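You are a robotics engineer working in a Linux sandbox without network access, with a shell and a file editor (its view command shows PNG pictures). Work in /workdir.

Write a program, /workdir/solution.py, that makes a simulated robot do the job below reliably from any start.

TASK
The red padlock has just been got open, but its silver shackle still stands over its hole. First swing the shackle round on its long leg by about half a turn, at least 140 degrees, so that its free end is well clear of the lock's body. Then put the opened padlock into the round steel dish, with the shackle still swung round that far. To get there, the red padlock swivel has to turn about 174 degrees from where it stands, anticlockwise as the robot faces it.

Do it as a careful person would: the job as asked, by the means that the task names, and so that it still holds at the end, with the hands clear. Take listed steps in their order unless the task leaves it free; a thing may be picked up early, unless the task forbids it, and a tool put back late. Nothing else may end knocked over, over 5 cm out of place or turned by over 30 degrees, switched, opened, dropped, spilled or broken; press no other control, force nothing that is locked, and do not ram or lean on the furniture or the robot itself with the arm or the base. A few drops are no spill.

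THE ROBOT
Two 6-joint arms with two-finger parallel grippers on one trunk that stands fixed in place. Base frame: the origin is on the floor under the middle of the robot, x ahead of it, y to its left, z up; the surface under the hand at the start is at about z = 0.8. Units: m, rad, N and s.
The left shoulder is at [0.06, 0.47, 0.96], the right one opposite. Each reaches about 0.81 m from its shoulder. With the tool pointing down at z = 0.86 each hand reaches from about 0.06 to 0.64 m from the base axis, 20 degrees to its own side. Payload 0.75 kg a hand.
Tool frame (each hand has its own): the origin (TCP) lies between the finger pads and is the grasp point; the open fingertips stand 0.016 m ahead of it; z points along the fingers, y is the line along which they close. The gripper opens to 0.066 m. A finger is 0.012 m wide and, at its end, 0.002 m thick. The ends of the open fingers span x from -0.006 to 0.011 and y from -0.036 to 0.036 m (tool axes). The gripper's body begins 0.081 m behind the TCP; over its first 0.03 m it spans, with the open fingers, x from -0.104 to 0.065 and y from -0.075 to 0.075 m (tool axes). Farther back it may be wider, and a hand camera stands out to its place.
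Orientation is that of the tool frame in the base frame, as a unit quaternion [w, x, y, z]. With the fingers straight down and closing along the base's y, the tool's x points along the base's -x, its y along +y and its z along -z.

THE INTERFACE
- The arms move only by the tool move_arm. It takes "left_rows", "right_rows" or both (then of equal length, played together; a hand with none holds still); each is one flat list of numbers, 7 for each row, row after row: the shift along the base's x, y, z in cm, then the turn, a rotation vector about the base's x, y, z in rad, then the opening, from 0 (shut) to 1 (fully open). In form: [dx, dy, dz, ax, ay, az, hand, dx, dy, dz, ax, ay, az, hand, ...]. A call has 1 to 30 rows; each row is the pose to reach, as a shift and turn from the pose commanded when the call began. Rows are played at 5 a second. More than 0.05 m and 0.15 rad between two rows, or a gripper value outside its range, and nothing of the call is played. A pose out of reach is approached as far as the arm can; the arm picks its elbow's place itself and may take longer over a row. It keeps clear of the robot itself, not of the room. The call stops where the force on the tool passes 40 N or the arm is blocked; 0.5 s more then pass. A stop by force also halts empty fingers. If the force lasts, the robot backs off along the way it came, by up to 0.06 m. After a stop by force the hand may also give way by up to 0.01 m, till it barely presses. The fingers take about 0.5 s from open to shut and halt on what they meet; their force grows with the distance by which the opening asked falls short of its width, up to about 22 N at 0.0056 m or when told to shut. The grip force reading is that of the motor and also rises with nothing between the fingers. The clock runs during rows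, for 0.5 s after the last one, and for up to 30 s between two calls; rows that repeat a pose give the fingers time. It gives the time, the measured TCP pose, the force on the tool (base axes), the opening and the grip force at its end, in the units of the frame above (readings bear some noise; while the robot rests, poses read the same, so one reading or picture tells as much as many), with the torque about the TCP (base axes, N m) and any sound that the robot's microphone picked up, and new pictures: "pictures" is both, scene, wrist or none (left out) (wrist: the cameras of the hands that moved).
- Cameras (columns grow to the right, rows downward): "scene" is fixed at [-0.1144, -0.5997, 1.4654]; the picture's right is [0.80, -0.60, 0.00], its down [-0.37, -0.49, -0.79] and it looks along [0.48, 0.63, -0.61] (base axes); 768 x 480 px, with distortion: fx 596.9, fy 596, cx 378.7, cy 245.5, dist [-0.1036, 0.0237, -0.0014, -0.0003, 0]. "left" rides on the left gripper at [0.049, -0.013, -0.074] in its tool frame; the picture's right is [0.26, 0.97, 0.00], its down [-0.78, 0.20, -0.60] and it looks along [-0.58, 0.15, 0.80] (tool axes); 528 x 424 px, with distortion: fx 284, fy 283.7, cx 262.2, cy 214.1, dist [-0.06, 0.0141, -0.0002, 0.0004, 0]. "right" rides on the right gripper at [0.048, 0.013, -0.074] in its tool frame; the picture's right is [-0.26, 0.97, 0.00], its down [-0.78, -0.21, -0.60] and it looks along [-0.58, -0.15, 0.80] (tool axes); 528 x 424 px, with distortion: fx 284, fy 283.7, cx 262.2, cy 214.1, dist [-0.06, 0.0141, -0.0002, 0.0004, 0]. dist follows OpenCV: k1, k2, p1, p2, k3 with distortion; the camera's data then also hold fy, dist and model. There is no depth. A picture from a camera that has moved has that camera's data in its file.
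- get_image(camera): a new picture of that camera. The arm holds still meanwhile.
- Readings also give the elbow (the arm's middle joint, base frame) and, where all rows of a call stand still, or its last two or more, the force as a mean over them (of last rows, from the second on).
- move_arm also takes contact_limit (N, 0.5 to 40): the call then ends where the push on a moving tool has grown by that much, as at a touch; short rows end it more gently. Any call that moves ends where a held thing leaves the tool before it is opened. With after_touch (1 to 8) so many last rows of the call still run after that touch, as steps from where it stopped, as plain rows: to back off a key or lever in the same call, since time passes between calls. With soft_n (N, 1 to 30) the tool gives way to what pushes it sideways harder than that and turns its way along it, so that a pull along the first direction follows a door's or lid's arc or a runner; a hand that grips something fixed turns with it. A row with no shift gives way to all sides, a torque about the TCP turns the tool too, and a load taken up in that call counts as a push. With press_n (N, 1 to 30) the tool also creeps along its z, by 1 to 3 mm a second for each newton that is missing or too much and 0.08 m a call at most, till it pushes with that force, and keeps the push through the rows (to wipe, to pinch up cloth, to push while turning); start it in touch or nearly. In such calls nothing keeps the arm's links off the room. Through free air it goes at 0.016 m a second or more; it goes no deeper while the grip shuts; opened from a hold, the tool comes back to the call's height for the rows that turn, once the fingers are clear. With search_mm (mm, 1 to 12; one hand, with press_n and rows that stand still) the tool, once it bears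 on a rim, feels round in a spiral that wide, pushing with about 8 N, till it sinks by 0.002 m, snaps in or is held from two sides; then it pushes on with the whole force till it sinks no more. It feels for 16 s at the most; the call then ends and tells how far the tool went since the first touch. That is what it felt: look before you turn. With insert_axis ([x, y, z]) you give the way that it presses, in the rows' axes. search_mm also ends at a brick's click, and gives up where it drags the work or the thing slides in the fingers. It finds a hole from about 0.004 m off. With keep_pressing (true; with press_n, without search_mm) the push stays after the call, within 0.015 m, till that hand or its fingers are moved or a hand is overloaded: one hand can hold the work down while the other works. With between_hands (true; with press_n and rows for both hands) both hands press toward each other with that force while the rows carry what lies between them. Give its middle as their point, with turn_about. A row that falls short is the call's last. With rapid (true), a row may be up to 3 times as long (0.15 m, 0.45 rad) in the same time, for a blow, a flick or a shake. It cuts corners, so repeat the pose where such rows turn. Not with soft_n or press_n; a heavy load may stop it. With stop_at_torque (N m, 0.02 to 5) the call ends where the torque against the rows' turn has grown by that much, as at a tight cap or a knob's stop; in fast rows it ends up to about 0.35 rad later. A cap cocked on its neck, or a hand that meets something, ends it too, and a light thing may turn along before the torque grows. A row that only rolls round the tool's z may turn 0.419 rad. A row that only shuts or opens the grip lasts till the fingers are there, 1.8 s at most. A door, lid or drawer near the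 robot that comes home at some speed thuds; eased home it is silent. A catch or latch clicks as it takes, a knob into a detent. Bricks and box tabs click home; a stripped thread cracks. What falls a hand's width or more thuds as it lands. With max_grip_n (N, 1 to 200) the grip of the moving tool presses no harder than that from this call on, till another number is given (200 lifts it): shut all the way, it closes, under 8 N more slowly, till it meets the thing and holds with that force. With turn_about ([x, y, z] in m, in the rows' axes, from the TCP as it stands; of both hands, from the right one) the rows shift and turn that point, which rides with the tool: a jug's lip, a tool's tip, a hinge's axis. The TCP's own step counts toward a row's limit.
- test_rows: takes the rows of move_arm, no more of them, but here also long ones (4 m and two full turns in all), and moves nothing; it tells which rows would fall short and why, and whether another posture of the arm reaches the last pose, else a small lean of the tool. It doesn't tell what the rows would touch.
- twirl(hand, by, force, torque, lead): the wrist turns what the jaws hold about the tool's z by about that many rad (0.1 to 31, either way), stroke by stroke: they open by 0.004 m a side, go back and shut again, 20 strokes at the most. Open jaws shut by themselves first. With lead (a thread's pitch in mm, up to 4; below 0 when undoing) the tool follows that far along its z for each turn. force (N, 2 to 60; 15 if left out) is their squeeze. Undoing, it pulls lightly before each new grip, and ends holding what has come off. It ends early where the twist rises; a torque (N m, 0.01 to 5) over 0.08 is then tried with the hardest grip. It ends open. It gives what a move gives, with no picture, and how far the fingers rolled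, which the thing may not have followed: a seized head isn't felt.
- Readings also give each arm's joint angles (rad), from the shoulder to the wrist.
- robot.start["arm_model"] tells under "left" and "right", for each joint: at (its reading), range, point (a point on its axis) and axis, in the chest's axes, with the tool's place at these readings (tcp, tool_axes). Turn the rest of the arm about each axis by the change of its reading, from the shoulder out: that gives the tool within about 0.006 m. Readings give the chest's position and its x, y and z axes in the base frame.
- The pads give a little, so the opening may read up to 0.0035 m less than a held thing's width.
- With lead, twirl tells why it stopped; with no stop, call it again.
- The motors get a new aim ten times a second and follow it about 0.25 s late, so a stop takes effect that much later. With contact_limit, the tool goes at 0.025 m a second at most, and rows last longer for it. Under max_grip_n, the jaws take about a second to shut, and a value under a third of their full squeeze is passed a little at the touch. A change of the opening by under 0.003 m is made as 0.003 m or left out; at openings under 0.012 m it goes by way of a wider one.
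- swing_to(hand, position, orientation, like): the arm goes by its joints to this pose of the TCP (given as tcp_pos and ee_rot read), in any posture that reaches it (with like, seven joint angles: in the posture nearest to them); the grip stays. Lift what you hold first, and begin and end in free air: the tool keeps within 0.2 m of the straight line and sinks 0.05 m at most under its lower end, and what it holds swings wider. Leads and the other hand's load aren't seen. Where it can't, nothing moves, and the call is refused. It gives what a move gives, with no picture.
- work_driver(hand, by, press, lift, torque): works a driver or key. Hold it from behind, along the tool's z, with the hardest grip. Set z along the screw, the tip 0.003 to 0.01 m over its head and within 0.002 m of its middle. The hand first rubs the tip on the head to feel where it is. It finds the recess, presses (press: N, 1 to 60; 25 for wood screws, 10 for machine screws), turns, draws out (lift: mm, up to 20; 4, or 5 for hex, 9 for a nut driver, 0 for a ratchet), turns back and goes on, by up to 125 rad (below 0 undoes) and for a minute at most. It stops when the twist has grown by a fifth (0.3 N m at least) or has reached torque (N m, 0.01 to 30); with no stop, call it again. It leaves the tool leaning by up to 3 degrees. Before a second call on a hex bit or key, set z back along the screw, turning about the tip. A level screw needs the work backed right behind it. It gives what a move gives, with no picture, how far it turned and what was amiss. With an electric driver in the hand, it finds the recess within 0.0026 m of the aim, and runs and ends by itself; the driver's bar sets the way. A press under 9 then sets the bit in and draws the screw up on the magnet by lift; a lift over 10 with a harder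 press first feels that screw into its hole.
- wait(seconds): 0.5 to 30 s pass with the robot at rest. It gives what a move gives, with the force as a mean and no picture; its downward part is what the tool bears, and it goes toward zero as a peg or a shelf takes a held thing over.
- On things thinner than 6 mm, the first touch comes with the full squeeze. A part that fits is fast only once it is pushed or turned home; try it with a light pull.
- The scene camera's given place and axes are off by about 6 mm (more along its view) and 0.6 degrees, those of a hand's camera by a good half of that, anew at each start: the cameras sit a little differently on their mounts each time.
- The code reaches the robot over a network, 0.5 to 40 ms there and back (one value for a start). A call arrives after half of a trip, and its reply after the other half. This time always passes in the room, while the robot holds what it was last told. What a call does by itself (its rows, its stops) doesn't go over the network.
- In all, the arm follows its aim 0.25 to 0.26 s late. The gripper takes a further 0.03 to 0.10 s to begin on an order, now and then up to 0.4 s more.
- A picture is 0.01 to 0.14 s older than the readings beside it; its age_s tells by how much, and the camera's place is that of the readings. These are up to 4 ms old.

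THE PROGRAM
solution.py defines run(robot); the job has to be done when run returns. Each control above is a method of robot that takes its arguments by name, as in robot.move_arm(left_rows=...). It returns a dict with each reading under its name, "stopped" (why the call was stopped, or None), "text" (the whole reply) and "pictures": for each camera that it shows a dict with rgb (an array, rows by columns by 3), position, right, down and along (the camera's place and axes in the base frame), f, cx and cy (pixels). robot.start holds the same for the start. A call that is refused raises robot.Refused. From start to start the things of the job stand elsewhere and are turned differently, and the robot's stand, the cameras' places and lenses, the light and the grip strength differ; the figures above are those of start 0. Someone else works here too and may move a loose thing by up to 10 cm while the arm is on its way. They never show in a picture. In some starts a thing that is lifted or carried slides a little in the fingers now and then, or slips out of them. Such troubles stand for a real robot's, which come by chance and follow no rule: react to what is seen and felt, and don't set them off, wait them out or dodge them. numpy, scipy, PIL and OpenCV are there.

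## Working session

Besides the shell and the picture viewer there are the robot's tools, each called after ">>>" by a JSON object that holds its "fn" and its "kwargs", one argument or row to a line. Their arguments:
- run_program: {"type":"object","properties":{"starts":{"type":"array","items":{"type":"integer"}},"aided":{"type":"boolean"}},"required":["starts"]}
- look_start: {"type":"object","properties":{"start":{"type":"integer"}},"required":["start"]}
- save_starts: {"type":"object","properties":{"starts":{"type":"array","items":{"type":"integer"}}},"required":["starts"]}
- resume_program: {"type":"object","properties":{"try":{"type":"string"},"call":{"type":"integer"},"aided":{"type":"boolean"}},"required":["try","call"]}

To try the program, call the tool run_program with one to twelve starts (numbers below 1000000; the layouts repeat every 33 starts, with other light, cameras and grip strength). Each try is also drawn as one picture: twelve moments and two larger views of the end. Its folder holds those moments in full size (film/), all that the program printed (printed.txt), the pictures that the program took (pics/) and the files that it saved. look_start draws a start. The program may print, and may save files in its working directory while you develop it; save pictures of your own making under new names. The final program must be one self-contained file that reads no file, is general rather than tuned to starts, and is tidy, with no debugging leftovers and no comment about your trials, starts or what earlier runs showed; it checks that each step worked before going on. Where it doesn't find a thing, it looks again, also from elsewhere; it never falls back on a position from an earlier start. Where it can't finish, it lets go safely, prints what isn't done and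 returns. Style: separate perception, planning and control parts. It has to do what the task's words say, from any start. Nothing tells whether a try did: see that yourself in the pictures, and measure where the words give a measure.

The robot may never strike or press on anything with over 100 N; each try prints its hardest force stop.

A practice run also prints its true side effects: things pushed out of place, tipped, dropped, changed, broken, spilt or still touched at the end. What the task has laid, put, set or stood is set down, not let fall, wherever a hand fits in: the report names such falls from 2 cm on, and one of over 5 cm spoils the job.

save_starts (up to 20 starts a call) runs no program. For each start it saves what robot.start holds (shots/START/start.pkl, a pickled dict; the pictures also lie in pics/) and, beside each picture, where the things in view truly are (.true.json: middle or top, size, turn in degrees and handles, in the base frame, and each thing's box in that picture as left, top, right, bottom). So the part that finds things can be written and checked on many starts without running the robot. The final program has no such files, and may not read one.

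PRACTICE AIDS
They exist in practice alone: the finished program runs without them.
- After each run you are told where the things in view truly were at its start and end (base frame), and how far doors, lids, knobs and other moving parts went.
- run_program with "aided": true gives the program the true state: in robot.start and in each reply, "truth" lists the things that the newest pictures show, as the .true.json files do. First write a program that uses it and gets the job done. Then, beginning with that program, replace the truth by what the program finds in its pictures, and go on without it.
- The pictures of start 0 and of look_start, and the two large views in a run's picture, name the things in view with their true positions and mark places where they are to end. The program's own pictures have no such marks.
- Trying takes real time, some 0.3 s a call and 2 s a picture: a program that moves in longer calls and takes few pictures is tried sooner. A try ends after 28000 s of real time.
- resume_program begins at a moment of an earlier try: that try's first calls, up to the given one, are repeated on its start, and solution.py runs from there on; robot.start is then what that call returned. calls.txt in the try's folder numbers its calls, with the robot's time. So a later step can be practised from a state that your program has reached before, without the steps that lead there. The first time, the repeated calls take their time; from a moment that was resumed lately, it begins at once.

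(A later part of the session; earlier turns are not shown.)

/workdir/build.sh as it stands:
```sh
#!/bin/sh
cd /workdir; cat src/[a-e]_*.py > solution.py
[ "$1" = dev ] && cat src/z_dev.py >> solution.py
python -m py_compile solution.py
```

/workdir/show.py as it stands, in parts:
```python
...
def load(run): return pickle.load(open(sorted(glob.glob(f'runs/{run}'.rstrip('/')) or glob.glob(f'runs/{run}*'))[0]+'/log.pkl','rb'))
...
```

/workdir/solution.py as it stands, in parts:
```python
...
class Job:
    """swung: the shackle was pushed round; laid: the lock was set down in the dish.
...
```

View /workdir/runs/024_start231/film.png

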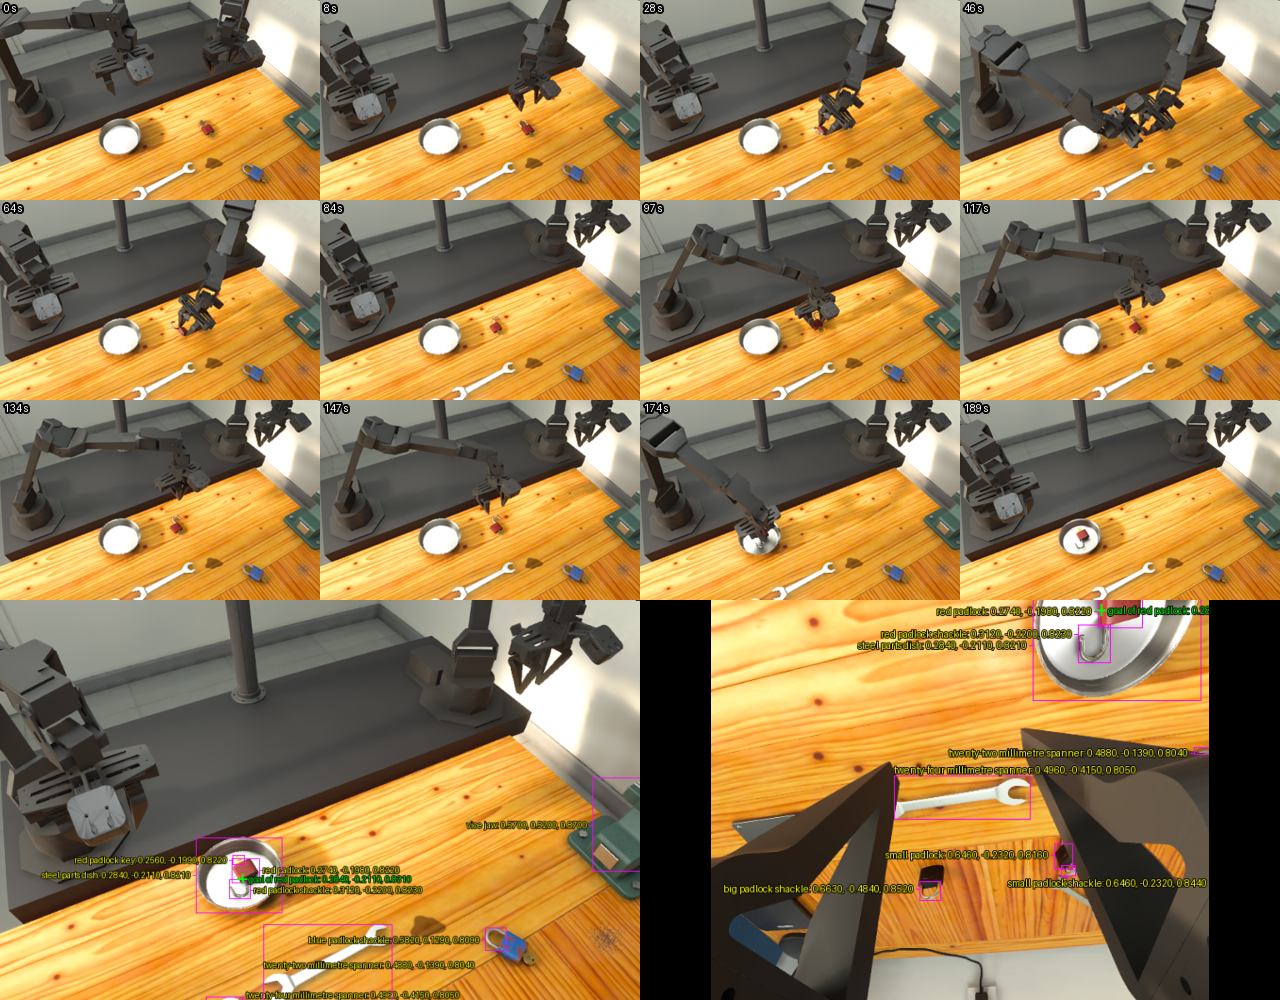

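>>> {"fn": "save_starts", "kwargs": {
  "starts": [70]
}}

```text
shots/70: start.pkl, pics/000_scene.true.json, pics/000_right.true.json, pics/000_left.true.json
```

```bash
cd /workdir; awk '$2>128 && $2<150' runs/019_start70/calls.txt; cat > src/zz_resume.py <<'E'

# ---- harness: resume from a moment of an earlier try ----
_run2 = run
def run(robot):
    import glob, os
    print('Looking: start keys', [k for k in robot.start if k in ('arm_model', 'pictures', 'chest axes')], list(robot.start.get('pictures', {})))
    st = dict(robot.start); pics = {}
    for c in ('scene', 'left', 'right'):
        r = robot.get_image(camera=c); pics[c] = r['pictures'][c]
    st.update(robot.wait(seconds=0.5)); st['pictures'] = pics
    if 'arm_model' not in st: st['arm_model'] = _pickle.load(open('/workdir/shots/70/start.pkl', 'rb'))['arm_model']
    class R:
        start = st
        def __getattr__(s, k): return getattr(robot, k)
    ji = Job.__init__
    def init(s, r):
        ji(s, r)
        for h in s.hands.values():
            h.astray = True
            if h.gap < 0.05: h.mount_share = 0
    Job.__init__ = init
    _run2(R())
E
./build.sh dev; cat src/zz_resume.py >> solution.py
```

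```text
83 130.4 s move_arm
84 130.4 s get_image
85 134.2 s move_arm
86 135.6 s move_arm
87 138.3 s move_arm
88 138.4 s get_image
89 140.2 s get_image
90 143.8 s move_arm
91 145.6 s move_arm
92 148.6 s move_arm
93 148.6 s get_image
```

```bash
cd /workdir && ls && wc -l src/*.py && cat build.sh && tail -60 solution.py
```

```text
__pycache__
build.sh
col.py
ctl0.py
dev_015.py
devtools.py
ed.py
errs.py
exp2.py
exp4.py
exp_lib.py
fingercal.py
good_014.py
good_024.py
id1.py
kin.py
mont.py
pics
redo.py
runs
shots
show.py
solution.py
src
start0
summ.py
t1.py
t10.py
t11.py
t12.py
t13.py
t14.py
t15.py
t16.py
t17.py
t18.py
t19.py
t2.py
t20.py
t21.py
t22.py
t23.py
t24.py
t25.py
t26.py
t27.py
t28.py
t29.py
t3.py
t4.py
t5.py
t6.py
t7.py
t8.py
t9.py
tips.py
v
vis0.py
  141 src/a_geometry.py
  520 src/b_perception.py
  349 src/c_planning.py
  217 src/d_control.py
  320 src/e_job.py
   86 src/z_dev.py
   13 src/zz_drop.py
   26 src/zz_part.py
   22 src/zz_resume.py
 1694 total
#!/bin/sh
cd /workdir; cat src/[a-e]_*.py > solution.py
[ "$1" = dev ] && cat src/z_dev.py >> solution.py
python -m py_compile solution.py
    finally:
        r = s.readings; T = path[-1]; N = s.pose; tr = r.get('truth') or []
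        tr = tr['things'] if isinstance(tr, dict) else tr
        print(f"{r['t']:.0f} {'/'.join(who[-2:])} {s.side} n{len(path)} p{(N.p*1000).round()} err{((N.p-T.p)*1000).round(1)}{(turn_between(T.R,N.R)/DEG).round(1)} F{np.round(r[s.side+'_ft_force'])} gap {s.gap} {r['stopped'] or ''}")
Hand.follow = _follow
_ft = find_fingertips
def find_fingertips(before, view, tool, ray):
    r = _ft(before, view, tool, ray); print(f'   [{len(_log)}] find_fingertips', None if r is None else (r*1000).round(1))
    _log.append(('tips', view.picture, (view.pose.p, view.pose.R), [(tool.p, tool.R), ray], r)); return r
_moves = []
_le = Friction.learn
def _learn(s, joints, aim, runs, travel):
    misses = joints - aim
    h = sys._getframe(1).f_locals['self']; _moves.append((h.side, h.joints, misses, runs, travel, bool(h.held), h.pose.p)); _le(s, joints, aim, runs, travel)
Friction.learn = _learn
import sys
_run = run
def run(robot):
    import builtins, io
    buf = io.StringIO(); real = builtins.print
    def both(*a):
        real(*a, file=buf)
        if str(a[0])[:4] in ('Look', 'Stop', 'Not ', 'Done'): real(*a)
    globals()['print'] = both
    try: _run(robot)
    finally: _pickle.dump(_log, open('log.pkl', 'wb')); _pickle.dump(_moves, open('moves.pkl', 'wb')); open('trace.txt', 'w').write(buf.getvalue())
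_cm = Hand.command
def _command(s, control, aim, **k):
    try: return _cm(s, control, aim, **k)
    finally:
        t = s.readings.get('text', '')
        if s.readings.get('stopped') or 'out of reach' in t or 'hand' in k:
            print('   CALL', [f.name for f in _tb.extract_stack()[-5:-1]], s.readings.get('stopped'), [l for l in t.split('\n') if 'reach' in l], s.joints, aim)
Hand.command = _command
_fd = fit_dish
def fit_dish(view, floor):
    r = _fd(view, floor); print(f'      fit_dish {r[0].round(3)} support {r[1]:.2f}') if view.size[0] < 600 else None
    return r

# ---- harness: resume from a moment of an earlier try ----
_run2 = run
def run(robot):
    import glob, os
    print('Looking: start keys', [k for k in robot.start if k in ('arm_model', 'pictures', 'chest axes')], list(robot.start.get('pictures', {})))
    st = dict(robot.start); pics = {}
    for c in ('scene', 'left', 'right'):
        r = robot.get_image(camera=c); pics[c] = r['pictures'][c]
    st.update(robot.wait(seconds=0.5)); st['pictures'] = pics
    if 'arm_model' not in st: st['arm_model'] = _pickle.load(open('/workdir/shots/70/start.pkl', 'rb'))['arm_model']
    class R:
        start = st
        def __getattr__(s, k): return getattr(robot, k)
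    ji = Job.__init__
    def init(s, r):
        ji(s, r)
        for h in s.hands.values():
            h.astray = True
            if h.gap < 0.05: h.mount_share = 0
    Job.__init__ = init
    _run2(R())
```

```bash
cd /workdir && cat src/e_job.py
```

```text
# ----------------------------------------------------------------------------------------
# The job
# ----------------------------------------------------------------------------------------

ROUNDS, STROKES = 16, 4
NO_DISH = np.array([9.0, 9.0, BENCH_Z])


class Job:
    """swung: the shackle was pushed round; laid: the lock was set down in the dish.

    Either is taken back as soon as a picture shows otherwise.
    """

    def __init__(self, robot):
        self.robot, readings = robot, dict(robot.start)
        self.hands = {side: Hand(robot, side, readings) for side in SIDES}
        self.arms = {side: hand.arm for side, hand in self.hands.items()}
        self.views = [View(picture) for picture in robot.start['pictures'].values()]
        self.dish, self.looks = NO_DISH, []
        self.swung = self.laid = self.confirmed = False

    # Looking

    def scene(self):
        self.views.append(View(self.robot.get_image(camera='scene')['pictures']['scene']))
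        return self.views[-1]

    def park(self, side):
        hand = self.hands[side]
        if np.linalg.norm(hand.pose.p - parked(side).p) > 0.03:
            hand.travel(parked(side), self.dish)

    def park_both(self):
        for side in SIDES:
            self.park(side)

    def overviews(self):
        """Views of the bench, from more and more places."""
        yield self.scene()
        self.park_both()
        yield self.scene()
        for side, pose in lookouts():
            self.park(OTHER[side])
            self.hands[side].travel(pose, self.dish)
            self.views.append(self.hands[side].look())
            yield self.views[-1]

    def find_dish(self):
        for view in self.overviews():
            dish = find_dish(view)
            if dish is not None:
                self.dish = dish
                return
        raise Setback('the dish is nowhere to be seen')

    def check_dish(self, view, guess=None, least=0.9):
        """Note where the dish stands by now, if the view shows it."""
        dish = find_dish(view, guess, least)
        if dish is not None:
            self.dish = dish

    def find_lock(self):
        """Look closely at red things; from new directions for as long as no grasp comes of it."""
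        for overview in self.overviews():
            for place in red_places(overview)[:2]:
                tools = {side: hand.pose for side, hand in self.hands.items()}
                plan = plan_look(self.arms, tools, place, self.looks)
                if plan is NO_PLAN:
                    continue
                hand = self.take_turn(plan.side, WIDE_GAP)
                hand.travel(plan.pose, self.dish)
                self.looks.append(plan.pose)
                self.views.append(hand.look())
                lock = find_lying_lock(self.views[-1])
                if lock and apart(lock.pose.p, self.dish) < CLEAR_OF_DISH:
                    self.check_dish(self.views[-1], self.dish, 0.6)
                if lock:
                    return lock
        raise Setback('the red padlock is nowhere to be seen')

    def take_turn(self, side, gap):
        self.park(OTHER[side])
        self.hands[side].set_gap(gap)
        return self.hands[side]

    def spots(self):
        return free_spots(self.views, self.dish)

    # Picking up

    def free(self, lock):
        """Move a lock that can't be grasped as it lies with the shut fingertips."""
        plan = plan_freeing(self.arms, lock, self.dish)
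        if plan is NO_PLAN:
            raise Setback('no hand can get at the lock')
        _, way = freeing_stroke(lock, self.dish)
        hand = self.take_turn(plan.side, WIDE_GAP)
        hand.travel(plan.pose.shifted(lock.pose.p).backed(LOOK_DISTANCE), self.dish)
        lock = self.follow_lock(hand, lock, 0.04)
        hand.go(plan.pose.shifted(lock.pose.p).backed(0.05))
        lock = self.follow_lock(hand, lock)
        tool = plan.pose.shifted(lock.pose.p)
        hand.set_gap(0)
        hand.settle(tool.backed(0.02), SLOW)
        for shift in (0, way):
            hand.go(tool.shifted(shift), SLOW, touching=True)

    def pick(self, lock, plan):
        """Take the lock by its sides; gives the hand that has it."""
        hand = self.take_turn(plan.side, plan.gap)
        hand.travel((upright(lock.pose) @ plan.pose).backed(LOOK_DISTANCE), self.dish)
        lock = self.follow_lock(hand, lock, 0.04)
        for attempt in range(3):
            for distance in (0.045, 0.022):
                hand.go((upright(lock.pose) @ plan.pose).backed(distance))
                lock = self.follow_lock(hand, lock)
            hand.settle((upright(lock.pose) @ plan.pose).backed(0.02), SLOW)
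            for press in (0.002, 0.004):
                hand.go((upright(lock.pose) @ plan.pose).raised(-press), SLOW, touching=True)
                lock = self.follow_lock(hand, lock)
                between = lock._replace(pose=hand.pose.inverse() @ lock.pose)
                if is_between_pads(between, 0.001 * attempt + press / 4):
                    return self.lift(hand, between)
        raise Setback("the fingers don't get round the lock")

    def follow_lock(self, hand, last, allowed=0.018):
        lock = follow_lying_lock(hand.look(), last)
        if (not lock or np.linalg.norm(lock.pose.p - last.pose.p) > allowed
                or abs(wrapped(lock.pose.heading - last.pose.heading)) > 20 * DEG):
            raise Setback('the lock is not where it was')
        return lock

    def lift(self, hand, between):
        self.laid = False
        hand.set_gap(0)
        if not hand.grips_lock():
            hand.set_gap(NARROW_GAP)
            raise Setback('the fingers missed the lock')
        hand.held, self.looks = between, []
        hand.go(hand.pose.raised(0.02), SLOW)
        hand.look_at_held()
        return hand

    # Swinging

    def swing(self, holder):
        """Push the held lock's shackle round, if the way it is held allows that."""
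        self.check_dish(self.scene())
        plan = plan_station(self.arms, holder.side, holder.held, self.dish, self.spots())
        if plan is NO_PLAN:
            return
        pusher = self.hands[OTHER[holder.side]]
        pusher.set_gap(0)
        holder.travel(plan.pose, self.dish)
        end = SWING_AIM - PUSH_LEAD
        for stroke in range(STROKES + 1):
            before = holder.look_at_held()
            if not (is_firm(holder.held) and frees_shackle(holder.held)):
                break
            view, pose = self.face_lock(holder, pusher)
            holder.held = holder.held._replace(swing=find_swing(view, pose, holder.held.swing))
            self.swung = is_swung(holder.held)
            if self.swung or stroke == STROKES:
                break
            short = SWING_AIM - unwound(holder.held.swing)
            if stroke and short < 45 * DEG:
                end = min(end + 0.8 * short, SWING_AIM)
            start = min(unwound(holder.held.swing) - 60 * DEG, -70 * DEG)
            self.push(pusher, self.line_up(holder, before, pusher, view, pose, start), start, end)
        self.park(pusher.side)

    def face_lock(self, holder, pusher):
        """Look at the lock's end; gives the view and the lock's pose as the pusher reads it."""
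        pose = holder.pose @ holder.held.pose
        if np.linalg.norm(pusher.pose.p - pose.p) > 0.15:
            pusher.travel(pusher_facing(pose, pusher.mount).backed(0.04), self.dish)
        for _ in range(2):
            pusher.go(pusher_facing(pose, pusher.mount))
            view = pusher.look()
            pose = find_end_face(view, pose)
            if not pose:
                raise Setback("the pushing hand doesn't see the lock's end")
        return view, pose

    def line_up(self, holder, before, pusher, view, pose, angle):
        """Bring the shut fingers beside the shackle; gives the lock's pose as they read it.

        The two arms' readings disagree. The pusher's view tells in which direction the
        lock lies, and the holder's camera how far the fingertips have come since before.
        """
        ray = pose.R.T @ (pose.p - view.pose.p) / np.linalg.norm(pose.p - view.pose.p)
        camera = holder.held.pose.inverse() @ holder.mount
        pusher.settle(pusher_on_arc(pose, PUSH_STANDOFF - 0.01, angle))
        for x in PUSH_X - np.array([0.003, 0.012, 0.021]):
            pusher.settle(pusher_on_arc(pose, x, angle), SLOW, 0.003)
            shift = find_fingertips(before.carried_by(camera), holder.look().carried_by(camera),
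                                    pose.inverse() @ pusher.pose, ray)
            if shift is not None:
                return pose @ Pose(-shift)
        return pose

    def push(self, pusher, pose, start, end):
        """One stroke of the shut fingers round the long leg; it ends where they are held up."""
        pusher.settle(pusher_on_arc(pose, PUSH_X, start), SLOW, 0.003)
        angles = np.linspace(start, end, int((end - start) / (5 * DEG)) + 1)[1:]
        for part in np.array_split(angles, int(np.ceil(len(angles) / 9))):
            path = [pusher_on_arc(pose, PUSH_X, angle) for angle in part]
            pusher.follow(path)
            if np.linalg.norm(pusher.pose.p - path[-1].p) > 0.01:
                break
        pusher.go(pusher_on_arc(pose, PUSH_STANDOFF + 0.01, part[-1] - 15 * DEG), SLOW)

    # Laying down

    def lay_in_dish(self, hand):
        """Gives the lock as it lies there, or None if this hand doesn't reach the dish."""
        self.check_dish(self.scene())
        for _ in range(4):
            plan = plan_placing(hand.arm, hand.held, self.dish)
            if plan is NO_PLAN:
                return None
            hand.travel(plan.pose.raised(DISH_DEPTH + 0.016), self.dish)
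            dish = find_dish(hand.look_at_held(), self.dish, 0.33)
            if dish is None:
                dish = find_dish(self.scene(), self.dish, 0.75)
            if dish is None:
                raise Setback('the dish is not where it was')
            moved, self.dish = np.linalg.norm(dish - self.dish), dish
            if moved < 0.025:
                lock = hand.pose @ hand.held.pose
                plan = plan_touchdown(hand.arm, hand.held, dish, lock.heading, dish, SWUNG_MIDDLE)
                if plan.cost < np.inf:
                    lock = self.lay_down(hand, plan.pose)
                    self.laid = True
                    return lock
        return None

    def lay_aside(self, hand):
        """Lay the lock on the bench, ready for a better grasp."""
        plan = plan_relay(self.arms, hand.side, hand.held, self.swung, self.dish, self.spots())
        if plan is NO_PLAN:
            raise Setback('there is no room to lay the lock down')
        hand.travel(plan.pose.raised(0.025), self.dish)
        return self.lay_down(hand, plan.pose)

    def lay_down(self, hand, tool):
        hand.settle(tool.raised(hand.pose.p[2] - tool.p[2]), SLOW, 0.003)
        hand.go(tool.raised(0.012), SLOW)
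        hand.go(tool.raised(-0.003), SLOW, touching=True)
        lock = hand.held._replace(pose=hand.pose @ hand.held.pose)
        hand.set_gap(NARROW_GAP)
        hand.go(tool.backed(0.06), SLOW)
        return follow_lying_lock(hand.look(), lock)

    # The whole

    def advance(self, lock):
        """Take the lock once and get as far as that grasp allows; gives how it lies, if seen."""
        plan = GraspChooser(self.arms, self.swung, self.dish, self.spots()).grasp_for(lock.pose)
        if plan is NO_PLAN:
            self.free(lock)
            return None
        hand = self.pick(lock, plan)
        if is_firm(hand.held) and not self.swung:
            self.swing(hand)
        if is_firm(hand.held) and self.swung:
            lock = self.lay_in_dish(hand)
        return self.lay_aside(hand) if hand.held else lock

    def let_go(self):
        """Lay down what is held, and take the hands off the bench into good postures."""
        for hand in sorted(self.hands.values(), key=lambda hand: bool(hand.held)):
            if hand.held and hand.grips_lock():
                self.park(OTHER[hand.side])
                self.lay_aside(hand)
            if hand.pose.p[2] < BENCH_Z + 0.12:
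                hand.release(self.dish)
                hand.go(hand.pose.backed(0.06).raised(0.02), SLOW, touching=hand.astray)
            if hand.astray:
                hand.regain_posture()

    def finish(self):
        lock = None
        for _ in range(ROUNDS):
            try:
                if not lock:
                    self.let_go()
                    self.find_dish()
                    lock = self.find_lock()
                if self.laid:
                    self.park_both()
                    self.check_dish(self.scene())
                self.swung = self.swung and is_swung(lock, SWING_LEAST)
                self.laid = self.laid and is_in_dish(lock, self.dish)
                self.confirmed = self.swung and self.laid
                if self.confirmed:
                    break
                lock = self.advance(lock)
            except Setback as setback:
                print(f'Looking again, as {setback}.')
                lock = None
        self.let_go()
        self.park_both()

    def report(self):
        if self.confirmed:
            return 'Done: the opened padlock lies in the dish.'
        steps = {'swinging the shackle round': self.swung, 'laying the lock in the dish': self.laid,
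                 'checking the result': self.confirmed}
        return 'Not done: ' + ', '.join(step for step, done in steps.items() if not done) + '.'


def run(robot):
    job = Job(robot)
    try:
        job.finish()
    except Setback as setback:
        print(f'Stopping, as {setback}.')
    print(job.report())
```

>>> {"fn": "resume_program", "kwargs": {
  "try": "019_start70",
  "call": 87
}}

```text
start 70: the program ran to its end; ended at 318 s after 110 calls; force stops 0; side effects: none; picture: runs/026_start70/film.png
truly, at the start (base frame, m): red padlock middle [0.439, 0.0, 0.808], turned -91.0 degrees; steel parts dish middle [0.319, -0.198, 0.821], turned 113.0 degrees; red padlock shackle middle [0.404, 0.001, 0.807], slid to 0.008 (shut 0.0, open 0.008); red padlock key middle [0.457, 0.0, 0.808], turned -91.0 degrees; twenty-two millimetre spanner middle [0.538, -0.239, 0.804], turned -88.0 degrees; twenty-four millimetre spanner middle [0.546, -0.515, 0.805], turned 91.0 degrees; small padlock shackle middle [0.696, -0.332, 0.844], slid to 0.0001 (shut 0.0, open 0.008); blue padlock shackle middle [0.632, 0.029, 0.809], slid to 0.0001 (shut 0.0, open 0.009); small padlock middle [0.696, -0.332, 0.816], turned 145.0 degrees
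truly, at the end (base frame, m): red padlock middle [0.317, -0.185, 0.822], turned 84.0 degrees; steel parts dish middle [0.319, -0.198, 0.821], turned 113.0 degrees; red padlock shackle middle [0.35, -0.214, 0.821], slid to 0.008 (shut 0.0, open 0.008); red padlock key middle [0.299, -0.183, 0.822], turned 85.0 degrees; twenty-two millimetre spanner middle [0.538, -0.239, 0.804], turned -88.0 degrees; vice jaw middle [0.62, 0.42, 0.87], slid to -0.0 (shut 0.0, open 0.08); twenty-four millimetre spanner middle [0.546, -0.515, 0.805], turned 91.0 degrees
truly, parts that move: red padlock shackle slides from 0 (shut) to 8 (open) mm: 8 at the start, 8 to 8 on the way, 8 at the end; small padlock shackle slides from 0 (shut) to 8 (open) mm: 0.1 at the start, 0.1 to 0.1 on the way, 0.1 at the end; blue padlock shackle slides from 0 (shut) to 9 (open) mm: 0.1 at the start, 0.1 to 0.1 on the way, 0.1 at the end; vice jaw slides from 0 (shut) to 80 (open) mm: -0 at the start, -0 to -0 on the way, -0 at the end; red padlock cylinder turns from 0 (shut) to 75 (open) degrees: -0 at the start, -0 to -0 on the way, -0 at the end
Looking: start keys ['chest axes', 'pictures', 'arm_model'] []
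Looking again, as no hand can get at the lock.
Done: the opened padlock lies in the dish.
```

```bash
cd /workdir && cat src/c_planning.py src/d_control.py
```

```text
# ----------------------------------------------------------------------------------------
# Planning
# ----------------------------------------------------------------------------------------

SIDES = {'left': 1, 'right': -1}
OTHER = {'left': 'right', 'right': 'left'}

SWING_AIM, SWING_ENOUGH, SWING_LEAST = 170 * DEG, 159 * DEG, 140 * DEG
GRIP_POINT = FINGERTIP - [0, 0, 0.0062]  # the lock's middle when the tips are on the bench
WIDE_GAP, NARROW_GAP = 0.064, 0.05
LOOK_DISTANCE = 0.09
PUSH_X, PUSH_STANDOFF = 0.029, 0.07  # the fingertips' x in the lock's frame, pushing and clear
PUSH_RADIUS = 0.023  # their distance from the long leg
PUSH_LEAD = 24 * DEG  # how far the shackle runs ahead of the pushing fingertips
PUSH_AXES = np.array([[0, 0, -1], [0, -1, 0], [-1, 0, 0]])
SWUNG_MIDDLE = np.array([0.005, -0.011, 0])  # the point that goes over the dish's middle
CLEAR_OF_DISH = DISH_RADIUS + 0.075  # from its middle; leaves the fingers room round the lock
LEAST_BEND = 0.15  # keeps the elbow from passing through its straight posture
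RELAY_COST = 12  # of laying the lock down and taking it anew

Plan = namedtuple('Plan', 'cost pose side gap', defaults=[None] * 3)
Spot = namedtuple('Spot', 'cost place')
NO_PLAN = Plan(np.inf)


def cheapest(plans):
    return min([NO_PLAN, *plans], key=lambda plan: plan.cost)


def apart(place, other):
    """The distance as seen from above."""
    return np.hypot(*(place - other)[:2])


def angle_about(axis, start, end):
    cosine = start @ end - (start @ axis) * (end @ axis)
    return np.arctan2(np.linalg.det([axis, start, end]), cosine)


class Arm:
    """An arm's kinematics: waist, shoulder, elbow and a wrist of three crossing axes."""

    def __init__(self, start, side):
        model = start['arm_model'][side]
        chest = Pose(start['chest position'], np.transpose(start['chest axes']))
        lengths = np.linalg.norm(model['axis'], axis=1)
        self.used = lengths > 0.5
        self.axes = np.array(model['axis'])[self.used] / lengths[self.used, None] @ chest.R.T
        self.points = chest @ np.array(model['point'])[self.used]
        self.rest = np.array(model['at'])[self.used]
        self.limits = np.array(model['range'])[self.used].T
        tool = chest @ Pose(model['tcp'], np.transpose(model['tool_axes']))
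        self.tool = Pose(tool.p, Rotation.from_matrix(tool.R).as_matrix())

    def pose(self, joints):
        motion = Pose()
        for axis, point, angle in zip(self.axes, self.points, joints - self.rest):
            rotation = turn(axis * angle)
            motion = motion @ Pose(point - rotation @ point, rotation)
        return motion @ self.tool

    def reach(self, pose):
        """From the shoulder to the wrist."""
        return pose @ self.tool.inverse() @ self.points[4] - self.points[1]

    def joints(self, pose):
        upper, fore = np.diff(self.points[[1, 2, 4]], axis=0)
        reach, axes = self.reach(pose), self.axes
        waist = angle_about(axes[0], upper + fore, reach)
        cosine = (reach @ reach - upper @ upper - fore @ fore) / 2
        cosine /= np.linalg.norm(upper) * np.linalg.norm(fore)
        elbow = max(np.arccos(np.clip(cosine, -1, 1)), LEAST_BEND)
        elbow -= angle_about(axes[2], upper, fore)
        swivel, bend = turn(waist * axes[0]), turn(elbow * axes[2])
        shoulder = angle_about(axes[1], upper + bend @ fore, swivel.T @ reach)
        wrist = (swivel @ turn(shoulder * axes[1]) @ bend).T @ pose.R @ self.tool.R.T
        pitch = angle_about(axes[4], axes[3], axes[5])
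        frame = np.c_[axes[3], axes[4], np.cross(axes[3], axes[4])]
        wrist = Rotation.from_matrix(frame.T @ wrist @ turn(pitch * axes[4]) @ frame)
        wrist = wrist.as_euler('XYX') - [0, pitch, 0]
        return wrapped(self.rest + np.r_[waist, shoulder, elbow, wrist])

    def strain(self, pose):
        """How awkward a pose is: a stretched arm, a straight wrist, joints near their ends."""
        stretch = np.linalg.norm(self.reach(pose))
        if not 0.22 < stretch < 0.597:
            return np.inf
        joints = self.joints(pose)
        room = np.minimum(joints - self.limits[0], self.limits[1] - joints)
        room[4] = min(room[4], joints[4] - 0.1)
        if room.min() < 0.1:
            return np.inf
        return ((max(stretch - 0.54, 0) / 0.02) ** 2 + (joints[3] / 1.5) ** 2
                + (np.maximum(0.5 - room, 0) ** 2).sum() * 25)

    def line(self, start, end, step):
        """Poses along a straight line, turning the way that the joints can."""
        first, last = self.joints(start), self.joints(end)
        count = int(np.ceil(max(np.linalg.norm(end.p - start.p) / step,
                                np.abs(last - first).max() / (4 * step), 1)))
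        return [Pose(start.p + share * (end.p - start.p),
                     self.pose(first + share * (last - first)).R)
                for share in np.arange(1, count + 1) / count]


GRIPPER_BODY = np.array(list(product(np.linspace(-0.11, 0.07, 13), np.linspace(-0.08, 0.08, 11),
                                     [-0.075, -0.11])))


@lru_cache
def hand_shape(gap):
    """Points on the fingers and, with a margin, on the gripper's body."""
    fingers = [FINGERTIP + [edge * (FINGERTIP_HALF_WIDTH + 0.2 * back),
                            side * min(gap / 2 + 0.002 + 0.55 * back, 0.075), -back]
               for back, edge, side in product(np.arange(0, 0.09, 0.01), (-1, 1), (-1, 1))]
    return np.vstack([fingers, GRIPPER_BODY])


def lock_shape(lock):
    wire, radius = shackle(lock.swing), np.array([0, 0, WIRE_RADIUS])
    return lock.pose @ np.vstack([BODY, KEY, wire + radius, wire - radius])


def clearance(points, dish, margin=0.004):
    """The least height of some points over the bench and over the dish's widened wall."""
    radii = [DISH_FLOOR_RADIUS - margin - 0.003, DISH_RADIUS - margin,
             DISH_RADIUS + margin + 0.008, DISH_RADIUS + margin + 0.01]
    wall = np.interp(np.hypot(*(points - dish).T[:2]), radii,
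                     [DISH_FLOOR_HEIGHT, DISH_HEIGHT, DISH_HEIGHT, 0])
    return (points[:, 2] - BENCH_Z - wall).min()


def transfer(arm, start, goal, shape, dish, height, step):
    """Up, across and down, so that a shape in the tool frame passes at a height over all."""
    across = arm.line(start, goal, step)
    level_z = max([pose.p[2] + height - clearance(pose @ shape, dish, 0.025)
                   for pose in across[:-1]], default=BENCH_Z)
    up, over = (pose.raised(max(level_z - pose.p[2], 0)) for pose in (start, goal))
    return arm.line(start, up, step) + arm.line(up, over, step) + arm.line(over, goal, step)


def upright(pose):
    return pose if pose.R[2, 2] > 0 else pose @ TURNED_OVER


def face_up(held):
    """From the held lock's upright frame, whose z is on the hand's side, to its own frame."""
    return Pose() if held.pose.R[2, 2] < 0 else TURNED_OVER


def unwound(swing):
    """The swing counted from the stop that ends its turn, a little beyond the half turn."""
    return wrapped(swing - 20 * DEG) + 20 * DEG


def is_swung(lock, least=SWING_ENOUGH):
    return unwound(lock.swing) >= least


def is_in_dish(lock, dish):
    return apart(lock.pose.p, dish) < DISH_FLOOR_RADIUS


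def is_between_pads(lock, slack):
    """Whether the open fingers are round a lock that is given in the tool frame."""
    off = lock.pose.p - GRIP_POINT
    return max(abs(off[0]) - 0.004, abs(off[1]) - 0.006, off[2] - 0.0018) < slack


def is_firm(held):
    """Whether the fingers have the lock well between their pads."""
    off = held.pose.p - GRIP_POINT
    return abs(off[0]) < 0.008 and off[2] < 0.0045


def frees_shackle(held):
    """Whether the hand's camera sees the shackle, and the other hand has room to push it."""
    return -20 * DEG < np.arctan2(-held.pose.R[2, 0], held.pose.R[0, 0]) < 24 * DEG


def grasp(lean, facing=Pose(), point=GRIP_POINT):
    """The tool in the upright lock's frame; its camera is on the shackle's side at first."""
    return facing @ Pose(R=turn([0, lean * DEG, 0])) @ TURNED_OVER @ Pose(-point)


GRASPS = [Plan(((lean - 12) / 15) ** 2 + cost, grasp(lean, facing))
          for facing, cost in ((Pose(), 0), (END_FOR_END, 3))
          for lean in (-30, -15, 0, 8, 15, 25, 35, 45)]
HEADINGS = np.arange(0, 360, 22.5) * DEG
SPOTS = [np.array([x, y, BENCH_Z])
         for x in np.arange(0.28, 0.47, 0.045) for y in np.arange(-0.15, 0.21, 0.05)]
BEST_SPOT = np.array([0.37, 0, BENCH_Z])  # where both hands reach most easily


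def bench_cost(arm, tool, dish, gap):
    """The cost of a pose with the fingertips on the bench, and of the way to it."""
    if min(clearance(tool.backed(back) @ hand_shape(gap), dish) for back in (0, 0.03)) < -0.003:
        return np.inf
    return max(arm.strain(tool), arm.strain(tool.backed(LOOK_DISTANCE)))


def plan_look(arms, tools, place, earlier):
    """The hand and the pose for a close look at a place, rather not as some earlier ones."""
    def cost(side, pose):
        way = np.abs(arms[side].joints(pose) - arms[side].joints(tools[side]))
        likeness = sum(max(pose.R[:, 0] @ other.R[:, 0], 0) ** 2 for other in earlier)
        return arms[side].strain(pose) + way.max() + 2 * likeness

    poses = [(level(place, heading) @ grasp(lean)).backed(LOOK_DISTANCE + 0.02)
             for heading in HEADINGS for lean in (10, 30)]
    return cheapest(Plan(cost(side, pose), pose, side) for side in arms for pose in poses)


def freeing_stroke(lock, dish):
    """Where shut fingertips start, from the lock's middle, and how they move to free it.

    A lock on its edge is tipped flat, with the shackle upward. Any other is drawn away
    from the dish's wall, on whichever side of that it lies.
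    """
    if is_on_edge(lock.pose):
        back = lock.pose.R[:, 2] * [1, 1, 0] * np.copysign(1, np.sin(lock.swing))
        return 0.026 * back + [0, 0, 0.007], -0.046 * back
    out = (lock.pose.p - dish) * [1, 1, 0]
    way = -out if is_in_dish(lock, dish) else out * (CLEAR_OF_DISH / np.linalg.norm(out) - 1)
    return 0.008 * way / np.linalg.norm(way) + [0, 0, HALF_THICKNESS - 0.004], way


def plan_freeing(arms, lock, dish):
    """The hand, and its pose from the lock's middle, at the start of the freeing stroke."""
    def cost(side, pose):
        return max(bench_cost(arms[side], pose.shifted(lock.pose.p + shift), dish, 0)
                   for shift in (0, way))

    start, way = freeing_stroke(lock, dish)
    return cheapest(Plan(cost(side, pose) + lean / 15, pose, side)
                    for side, heading, lean in product(arms, HEADINGS, (0, 15, 30, 45))
                    for pose in [level(start, heading) @ grasp(lean, point=FINGERTIP)])


def plan_touchdown(arm, held, place, heading, dish, middle=np.zeros(3)):
    """The tool's pose that lays the held lock down with one of its points over a place."""
    shape = np.vstack([lock_shape(held), hand_shape(NARROW_GAP)[:4]])
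    for pitch in (0, -20, 20, -40, 40, -60, 60):
        lock = level(place, heading) @ Pose(R=turn([0, pitch * DEG, 0])) @ face_up(held)
        tool = lock @ Pose(-middle) @ held.pose.inverse()
        if -tool.R[2, 2] > np.cos(48 * DEG):
            tool = tool.raised(place[2] - (tool @ shape)[:, 2].min())
            return Plan(bench_cost(arm, tool, dish, NARROW_GAP) + abs(pitch) / 10, tool)
    return NO_PLAN


def plan_placing(arm, held, dish):
    return cheapest(plan_touchdown(arm, held, dish, heading, dish, SWUNG_MIDDLE)
                    for heading in HEADINGS)


def pusher_at(lock_pose, tip):
    """The pushing tool, facing the lock's end with its tips at a point of the lock's frame."""
    return Pose(lock_pose @ tip, upright(lock_pose).R @ PUSH_AXES) @ Pose(-FINGERTIP)


def pusher_on_arc(lock_pose, x, angle):
    return pusher_at(lock_pose, round_long_leg(x, PUSH_RADIUS, angle))


def pusher_facing(lock_pose, mount):
    """The pushing tool, clear of the shackle, with its camera in line with the lock's middle."""
    return pusher_at(upright(lock_pose), np.array([PUSH_STANDOFF + 0.005, -mount.p[1], 0]))


def plan_station(arms, side, held, dish, spots):
    """Where to hold the lock, low over bare bench, with its shackle to the other hand."""
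    def plan(spot, height):
        lock = level(spot.place + [0, 0, height], -SIDES[side] * 90 * DEG)
        lock = lock @ Pose(R=turn([0, -40 * DEG, 0])) @ face_up(held)
        holder = lock @ held.pose.inverse()
        pushers = [pusher_on_arc(lock, x, angle * DEG)
                   for x, angle in ((PUSH_X, -90), (PUSH_X, 90), (PUSH_STANDOFF, 0))]
        points = [holder @ hand_shape(2 * HALF_WIDTH), holder @ lock_shape(held)]
        if clearance(np.vstack(points + [p @ hand_shape(0) for p in pushers]), dish, 0.02) < 0.01:
            return NO_PLAN
        strain = arms[side].strain(holder) + max(map(arms[OTHER[side]].strain, pushers))
        return Plan(spot.cost + strain + 100 * (height - 0.05), holder)

    if not frees_shackle(held):
        return NO_PLAN
    return cheapest(plan(spot, height) for spot in spots for height in (0.05, 0.08))


def free_spots(views, dish):
    """Places beside the dish, the cheaper the more bare wood shows there."""
    def cost(spot):
        return 10 * (1 - bare_share(views, spot, 0.06)) + 5 * apart(spot, BEST_SPOT)

    return [Spot(cost(spot), spot) for spot in SPOTS if apart(spot, dish) > CLEAR_OF_DISH]


class GraspChooser:
    """Weighs the grasps by how well they serve the step that comes next."""

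    def __init__(self, arms, swung, dish, spots):
        self.arms, self.dish, self.options = arms, dish, []
        spots = sorted(spots, key=lambda spot: spot.cost)[:8]
        for side, option in product(arms, GRASPS):
            held = Sighting(option.pose.inverse(), np.pi * swung, 1, 1)
            onward = plan_placing(arms[side], held, dish).cost
            if not swung:
                onward = plan_station(arms, side, held, dish, spots).cost + min(onward, 3)
            self.options.append(Plan(option.cost + min(onward, RELAY_COST), option.pose, side))
        self.options.sort(key=lambda option: option.cost)

    def grasp_for(self, pose, limit=np.inf):
        if is_on_edge(pose):
            return NO_PLAN
        lock = level(pose.p, pose.heading)
        lock = lock.raised(HALF_THICKNESS - clearance(pose.p[None], self.dish))
        best = Plan(limit)
        for option, (gap, cost) in product(self.options, ((WIDE_GAP, 0), (NARROW_GAP, 1))):
            cost += option.cost
            if cost < best.cost:
                cost += bench_cost(self.arms[option.side], lock @ option.pose, self.dish, gap)
                best = min(best, option._replace(cost=cost, gap=gap), key=lambda plan: plan.cost)
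        return best if best.pose else NO_PLAN


def plan_relay(arms, side, held, swung, dish, spots):
    """Where to lay the lock down so that a hand can take it well for the next step."""
    chooser, best = GraspChooser(arms, swung, dish, spots), NO_PLAN
    for spot, heading in product(sorted(spots, key=lambda spot: spot.cost), HEADINGS):
        if spot.cost + chooser.options[0].cost >= best.cost:
            break
        down = plan_touchdown(arms[side], held, spot.place, heading, dish)
        cost = spot.cost + down.cost
        if cost < best.cost:
            cost += chooser.grasp_for(level(spot.place, heading), best.cost - cost).cost
            best = cheapest([best, down._replace(cost=cost)])
    return best


def parked(side):
    return Pose([0.3, SIDES[side] * 0.36, 1.07], np.diag([-1, 1, -1]))


def lookouts():
    """Poses from which the hands' cameras cover the bench between them."""
    for x, y, side in product((0.36, 0.26, 0.44), (0.08, 0.24), SIDES):
        yield side, Pose([x, SIDES[side] * y, 1.03], np.diag([-1, 1, -1]))


# ----------------------------------------------------------------------------------------
# Control
# ----------------------------------------------------------------------------------------

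FAST, STEADY, SLOW = 0.035, 0.02, 0.008  # metres a row
ROW_SHIFT, ROW_TURN, CALL_ROWS = 0.045, 0.14, 29
HELD_GAPS = (0.03, 0.043)  # the opening that is read with the lock held by its sides
LOST_ANGLE = 0.12  # a joint that ends this far from its aim has not followed it
FREE_AIR_Z = BENCH_Z + 0.16
PINCH_GAP = 0.003  # shut fingers that read more have something between them


class Setback(Exception):
    """A step did not work out; the job goes on from a fresh look."""


class Friction:
    """How far each joint rests from its aim: by a sag, and by a lag behind its last move."""

    def __init__(self, arm):
        sags, lags = [0, 0.017, 0.008, 0, 0, 0], [0.003, 0.02, 0.008, 0.004, 0.004, 0.004]
        self.arm, self.state = arm, np.c_[sags, lags]
        self.doubt = np.array([np.diag([0.004, lag / 3]) ** 2 for lag in lags])

    def slack(self, joints):
        """Each joint's sag and lag; the shoulder's grow as the arm reaches out."""
        reach = np.hypot(*self.arm.reach(self.arm.pose(joints))[:2])
        return self.state + (reach - 0.45) * np.outer([0, 1, 0, 0, 0, 0], [0.065, 0.027])

    def resting_aim(self, joints):
        return joints - self.slack(joints)[:, 0]

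    def aims(self, joints, aim, course):
        """Aims that take the joints along a course, and how far each last runs one way."""
        aims, run = [], np.zeros(6)
        for goal in course:
            change, (sag, lag) = goal - joints, self.slack(goal).T
            moves, way = np.abs(change) > 0.0015, np.sign(change)
            run = np.where(moves, np.where(way == np.sign(run), run, 0) + change, run)
            aim = np.where(moves, goal - sag + way * lag, aim)
            joints = np.where(moves, goal, joints)
            aims.append(aim)
        return aims, run

    def learn(self, joints, aim, runs, travel):
        """A Kalman step for each joint that came to rest at one end of its slack."""
        size = np.linalg.norm(travel)
        self.doubt += np.diag(np.hypot([0.0005, 0.0003], [0.006 * size, 0.003 * size]) ** 2)
        for state, doubt, (sag, lag), miss, run, moved in zip(
                self.state, self.doubt, self.slack(joints), joints - aim, runs, travel):
            if abs(run) > 0.02 or moved * np.sign(run) > 0.0015:
                weights = np.array([1, -np.sign(run)])
            elif abs(miss - sag) > lag:
                weights = np.array([1, np.sign(miss - sag)])
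            else:
                continue
            gain = doubt @ weights / (weights @ doubt @ weights + 0.0012 ** 2)
            state += gain * (miss - weights @ [sag, lag])
            state[:] = np.clip(state, [-0.05, 0.001], [0.06, 0.04])
            doubt -= np.outer(gain, weights @ doubt)


class Hand:
    """One arm with its gripper and camera. `readings` is shared between the hands.

    The arm is astray when its posture doesn't lend itself to moves along straight lines, or
    when a stop has left in doubt what it is aiming for.
    """

    def __init__(self, robot, side, readings):
        self.robot, self.side, self.readings = robot, side, readings
        self.arm = Arm(robot.start, side)
        self.friction = Friction(self.arm)
        self.aim = self.friction.resting_aim(self.joints)
        self.astray = self.arm.strain(self.pose) == np.inf
        self.opening, self.held = min(self.gap / FULL_GAP, 1), None
        picture = robot.start['pictures'][side]
        self.given_mount = self.pose.inverse() @ camera_pose(picture)
        self.mount, self.mount_share = fit_mount(picture, self.given_mount, self.gap)

    @property
    def pose(self):
        w, x, y, z = self.readings[self.side + '_ee_rot']
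        axes = Rotation.from_quat([x, y, z, w]).as_matrix()
        return Pose(self.readings[self.side + '_tcp_pos'], axes)

    @property
    def joints(self):
        return np.array(self.readings[self.side + '_joint angles'])[self.arm.used]

    @property
    def gap(self):
        return self.readings[self.side + '_finger_gap']

    def grips_lock(self):
        return self.opening == 0 and HELD_GAPS[0] < self.gap < HELD_GAPS[1]

    def check_hold(self):
        if self.held and not self.grips_lock():
            self.held, self.astray = None, True
            raise Setback('the lock slipped out of the fingers')

    def command(self, control, aim, **arguments):
        """Call a control that moves the arm to an aim; gives why it didn't get there, or None."""
        try:
            reply = control(**arguments)
        except self.robot.Refused as refusal:
            raise Setback(f'the {self.side} arm refused a move: {refusal}') from None
        self.readings.update(reply)
        stopped = reply['stopped']
        self.aim = self.joints if stopped else aim
        if 'out of reach' in reply['text'] or np.abs(self.joints - self.aim).max() > LOST_ANGLE:
            self.aim, self.astray = self.friction.resting_aim(self.joints), True
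            stopped = 'it fell short'
        self.check_hold()
        return stopped

    def play(self, poses):
        """Send commanded poses as rows."""
        base = self.arm.pose(self.aim)
        rows = np.ravel([np.r_[100 * (pose.p - base.p), turn_between(base.R, pose.R), self.opening]
                         for pose in poses]).tolist()
        return self.command(self.robot.move_arm, self.arm.joints(poses[-1]),
                            **{self.side + '_rows': rows})

    def pause(self):
        """Give the fingers time; once more if that is cut short."""
        for _ in range(2):
            if not self.play([self.arm.pose(self.aim)] * 4):
                return

    def regain_posture(self):
        """Rise clear of the bench, and swing by the joints to the parking pose."""
        self.go(self.pose.raised(max(FREE_AIR_Z - self.pose.p[2], 0)), touching=True)
        pose, like = parked(self.side), np.zeros(len(self.arm.used))
        like[self.arm.used] = aim = self.arm.joints(pose)
        x, y, z, w = Rotation.from_matrix(pose.R).as_quat().tolist()
        stopped = self.command(self.robot.swing_to, aim, hand=self.side, position=pose.p.tolist(),
                               orientation=[w, x, y, z], like=like.tolist())
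        if stopped:
            raise Setback(f'the {self.side} arm was stopped: {stopped}')
        self.astray = False

    def follow(self, path, touching=False):
        """Go through some poses; when touching, the arm may end short of the last one."""
        before = self.joints
        offset = self.arm.pose(before).p - self.pose.p
        course = [self.arm.joints(pose.shifted(offset)) for pose in path]
        aims, runs = self.friction.aims(before, self.aim, course)
        poses = [self.arm.pose(self.aim)]
        for start, end in zip([poses[0], *map(self.arm.pose, aims)], map(self.arm.pose, aims)):
            count = int(np.ceil(max(np.linalg.norm(end.p - start.p) / ROW_SHIFT,
                                    np.linalg.norm(turn_between(start.R, end.R)) / ROW_TURN)))
            poses += [start.towards(end, (index + 1) / count) for index in range(count)]
        for first in range(1, len(poses), CALL_ROWS):
            part = poses[first:first + CALL_ROWS]
            stopped = self.play(part + part[-1:])
            if stopped and touching:
                return
            if stopped:
                self.astray = True
                raise Setback(f'the {self.side} arm was stopped: {stopped}')
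        if not touching and not self.astray:
            self.friction.learn(self.joints, self.aim, runs, self.joints - before)

    def go(self, target, step=STEADY, touching=False):
        self.follow(self.arm.line(self.pose, target, step), touching)

    def settle(self, target, step=STEADY, tolerance=0.002):
        """Go to a pose, and mend what the arm falls short by."""
        for _ in range(3):
            self.go(target, step)
            if np.linalg.norm(self.pose.p - target.p) < tolerance:
                return

    def travel(self, goal, dish):
        """Go over the things on the bench; with the lock as low as that allows."""
        shape, height, step = hand_shape(FULL_GAP), 0.04, FAST
        if self.held:
            shape = np.vstack([hand_shape(2 * HALF_WIDTH), lock_shape(self.held)])
            height, step = 0.02, STEADY
        self.follow(transfer(self.arm, self.pose, goal, shape, dish, height, step))

    def set_gap(self, gap):
        if abs(self.opening - gap / FULL_GAP) > 0.01:
            self.opening, self.held = gap / FULL_GAP, None
            self.pause()

    def release(self, dish):
        """Lower whatever the shut fingers still pinch, and open them."""
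        self.held = None
        self.pause()
        if self.opening == 0 and self.gap > PINCH_GAP:
            spare = clearance(self.pose @ hand_shape(0), dish) - 2.5 * HALF_THICKNESS
            self.go(self.pose.raised(-max(spare, 0)), SLOW, touching=True)
            self.set_gap(NARROW_GAP)

    def look(self):
        """A view from the hand's camera, in the base frame as this arm reads it."""
        picture = self.robot.get_image(camera=self.side)['pictures'][self.side]
        if self.mount_share < 0.9 and self.gap > NARROW_GAP:
            fit = fit_mount(picture, self.given_mount, self.gap)
            if fit[1] > self.mount_share:
                self.mount, self.mount_share = fit
        return View(picture, camera_pose(picture) @ self.given_mount.inverse() @ self.mount)

    def look_at_held(self):
        """See how the lock sits in the fingers by now; gives the view."""
        self.check_hold()
        view = self.look()
        held = find_held_lock(view.carried_by(self.mount), self.held)
        if not held:
            raise Setback("the lock doesn't show between the fingers")
        self.held = held
        return view
```

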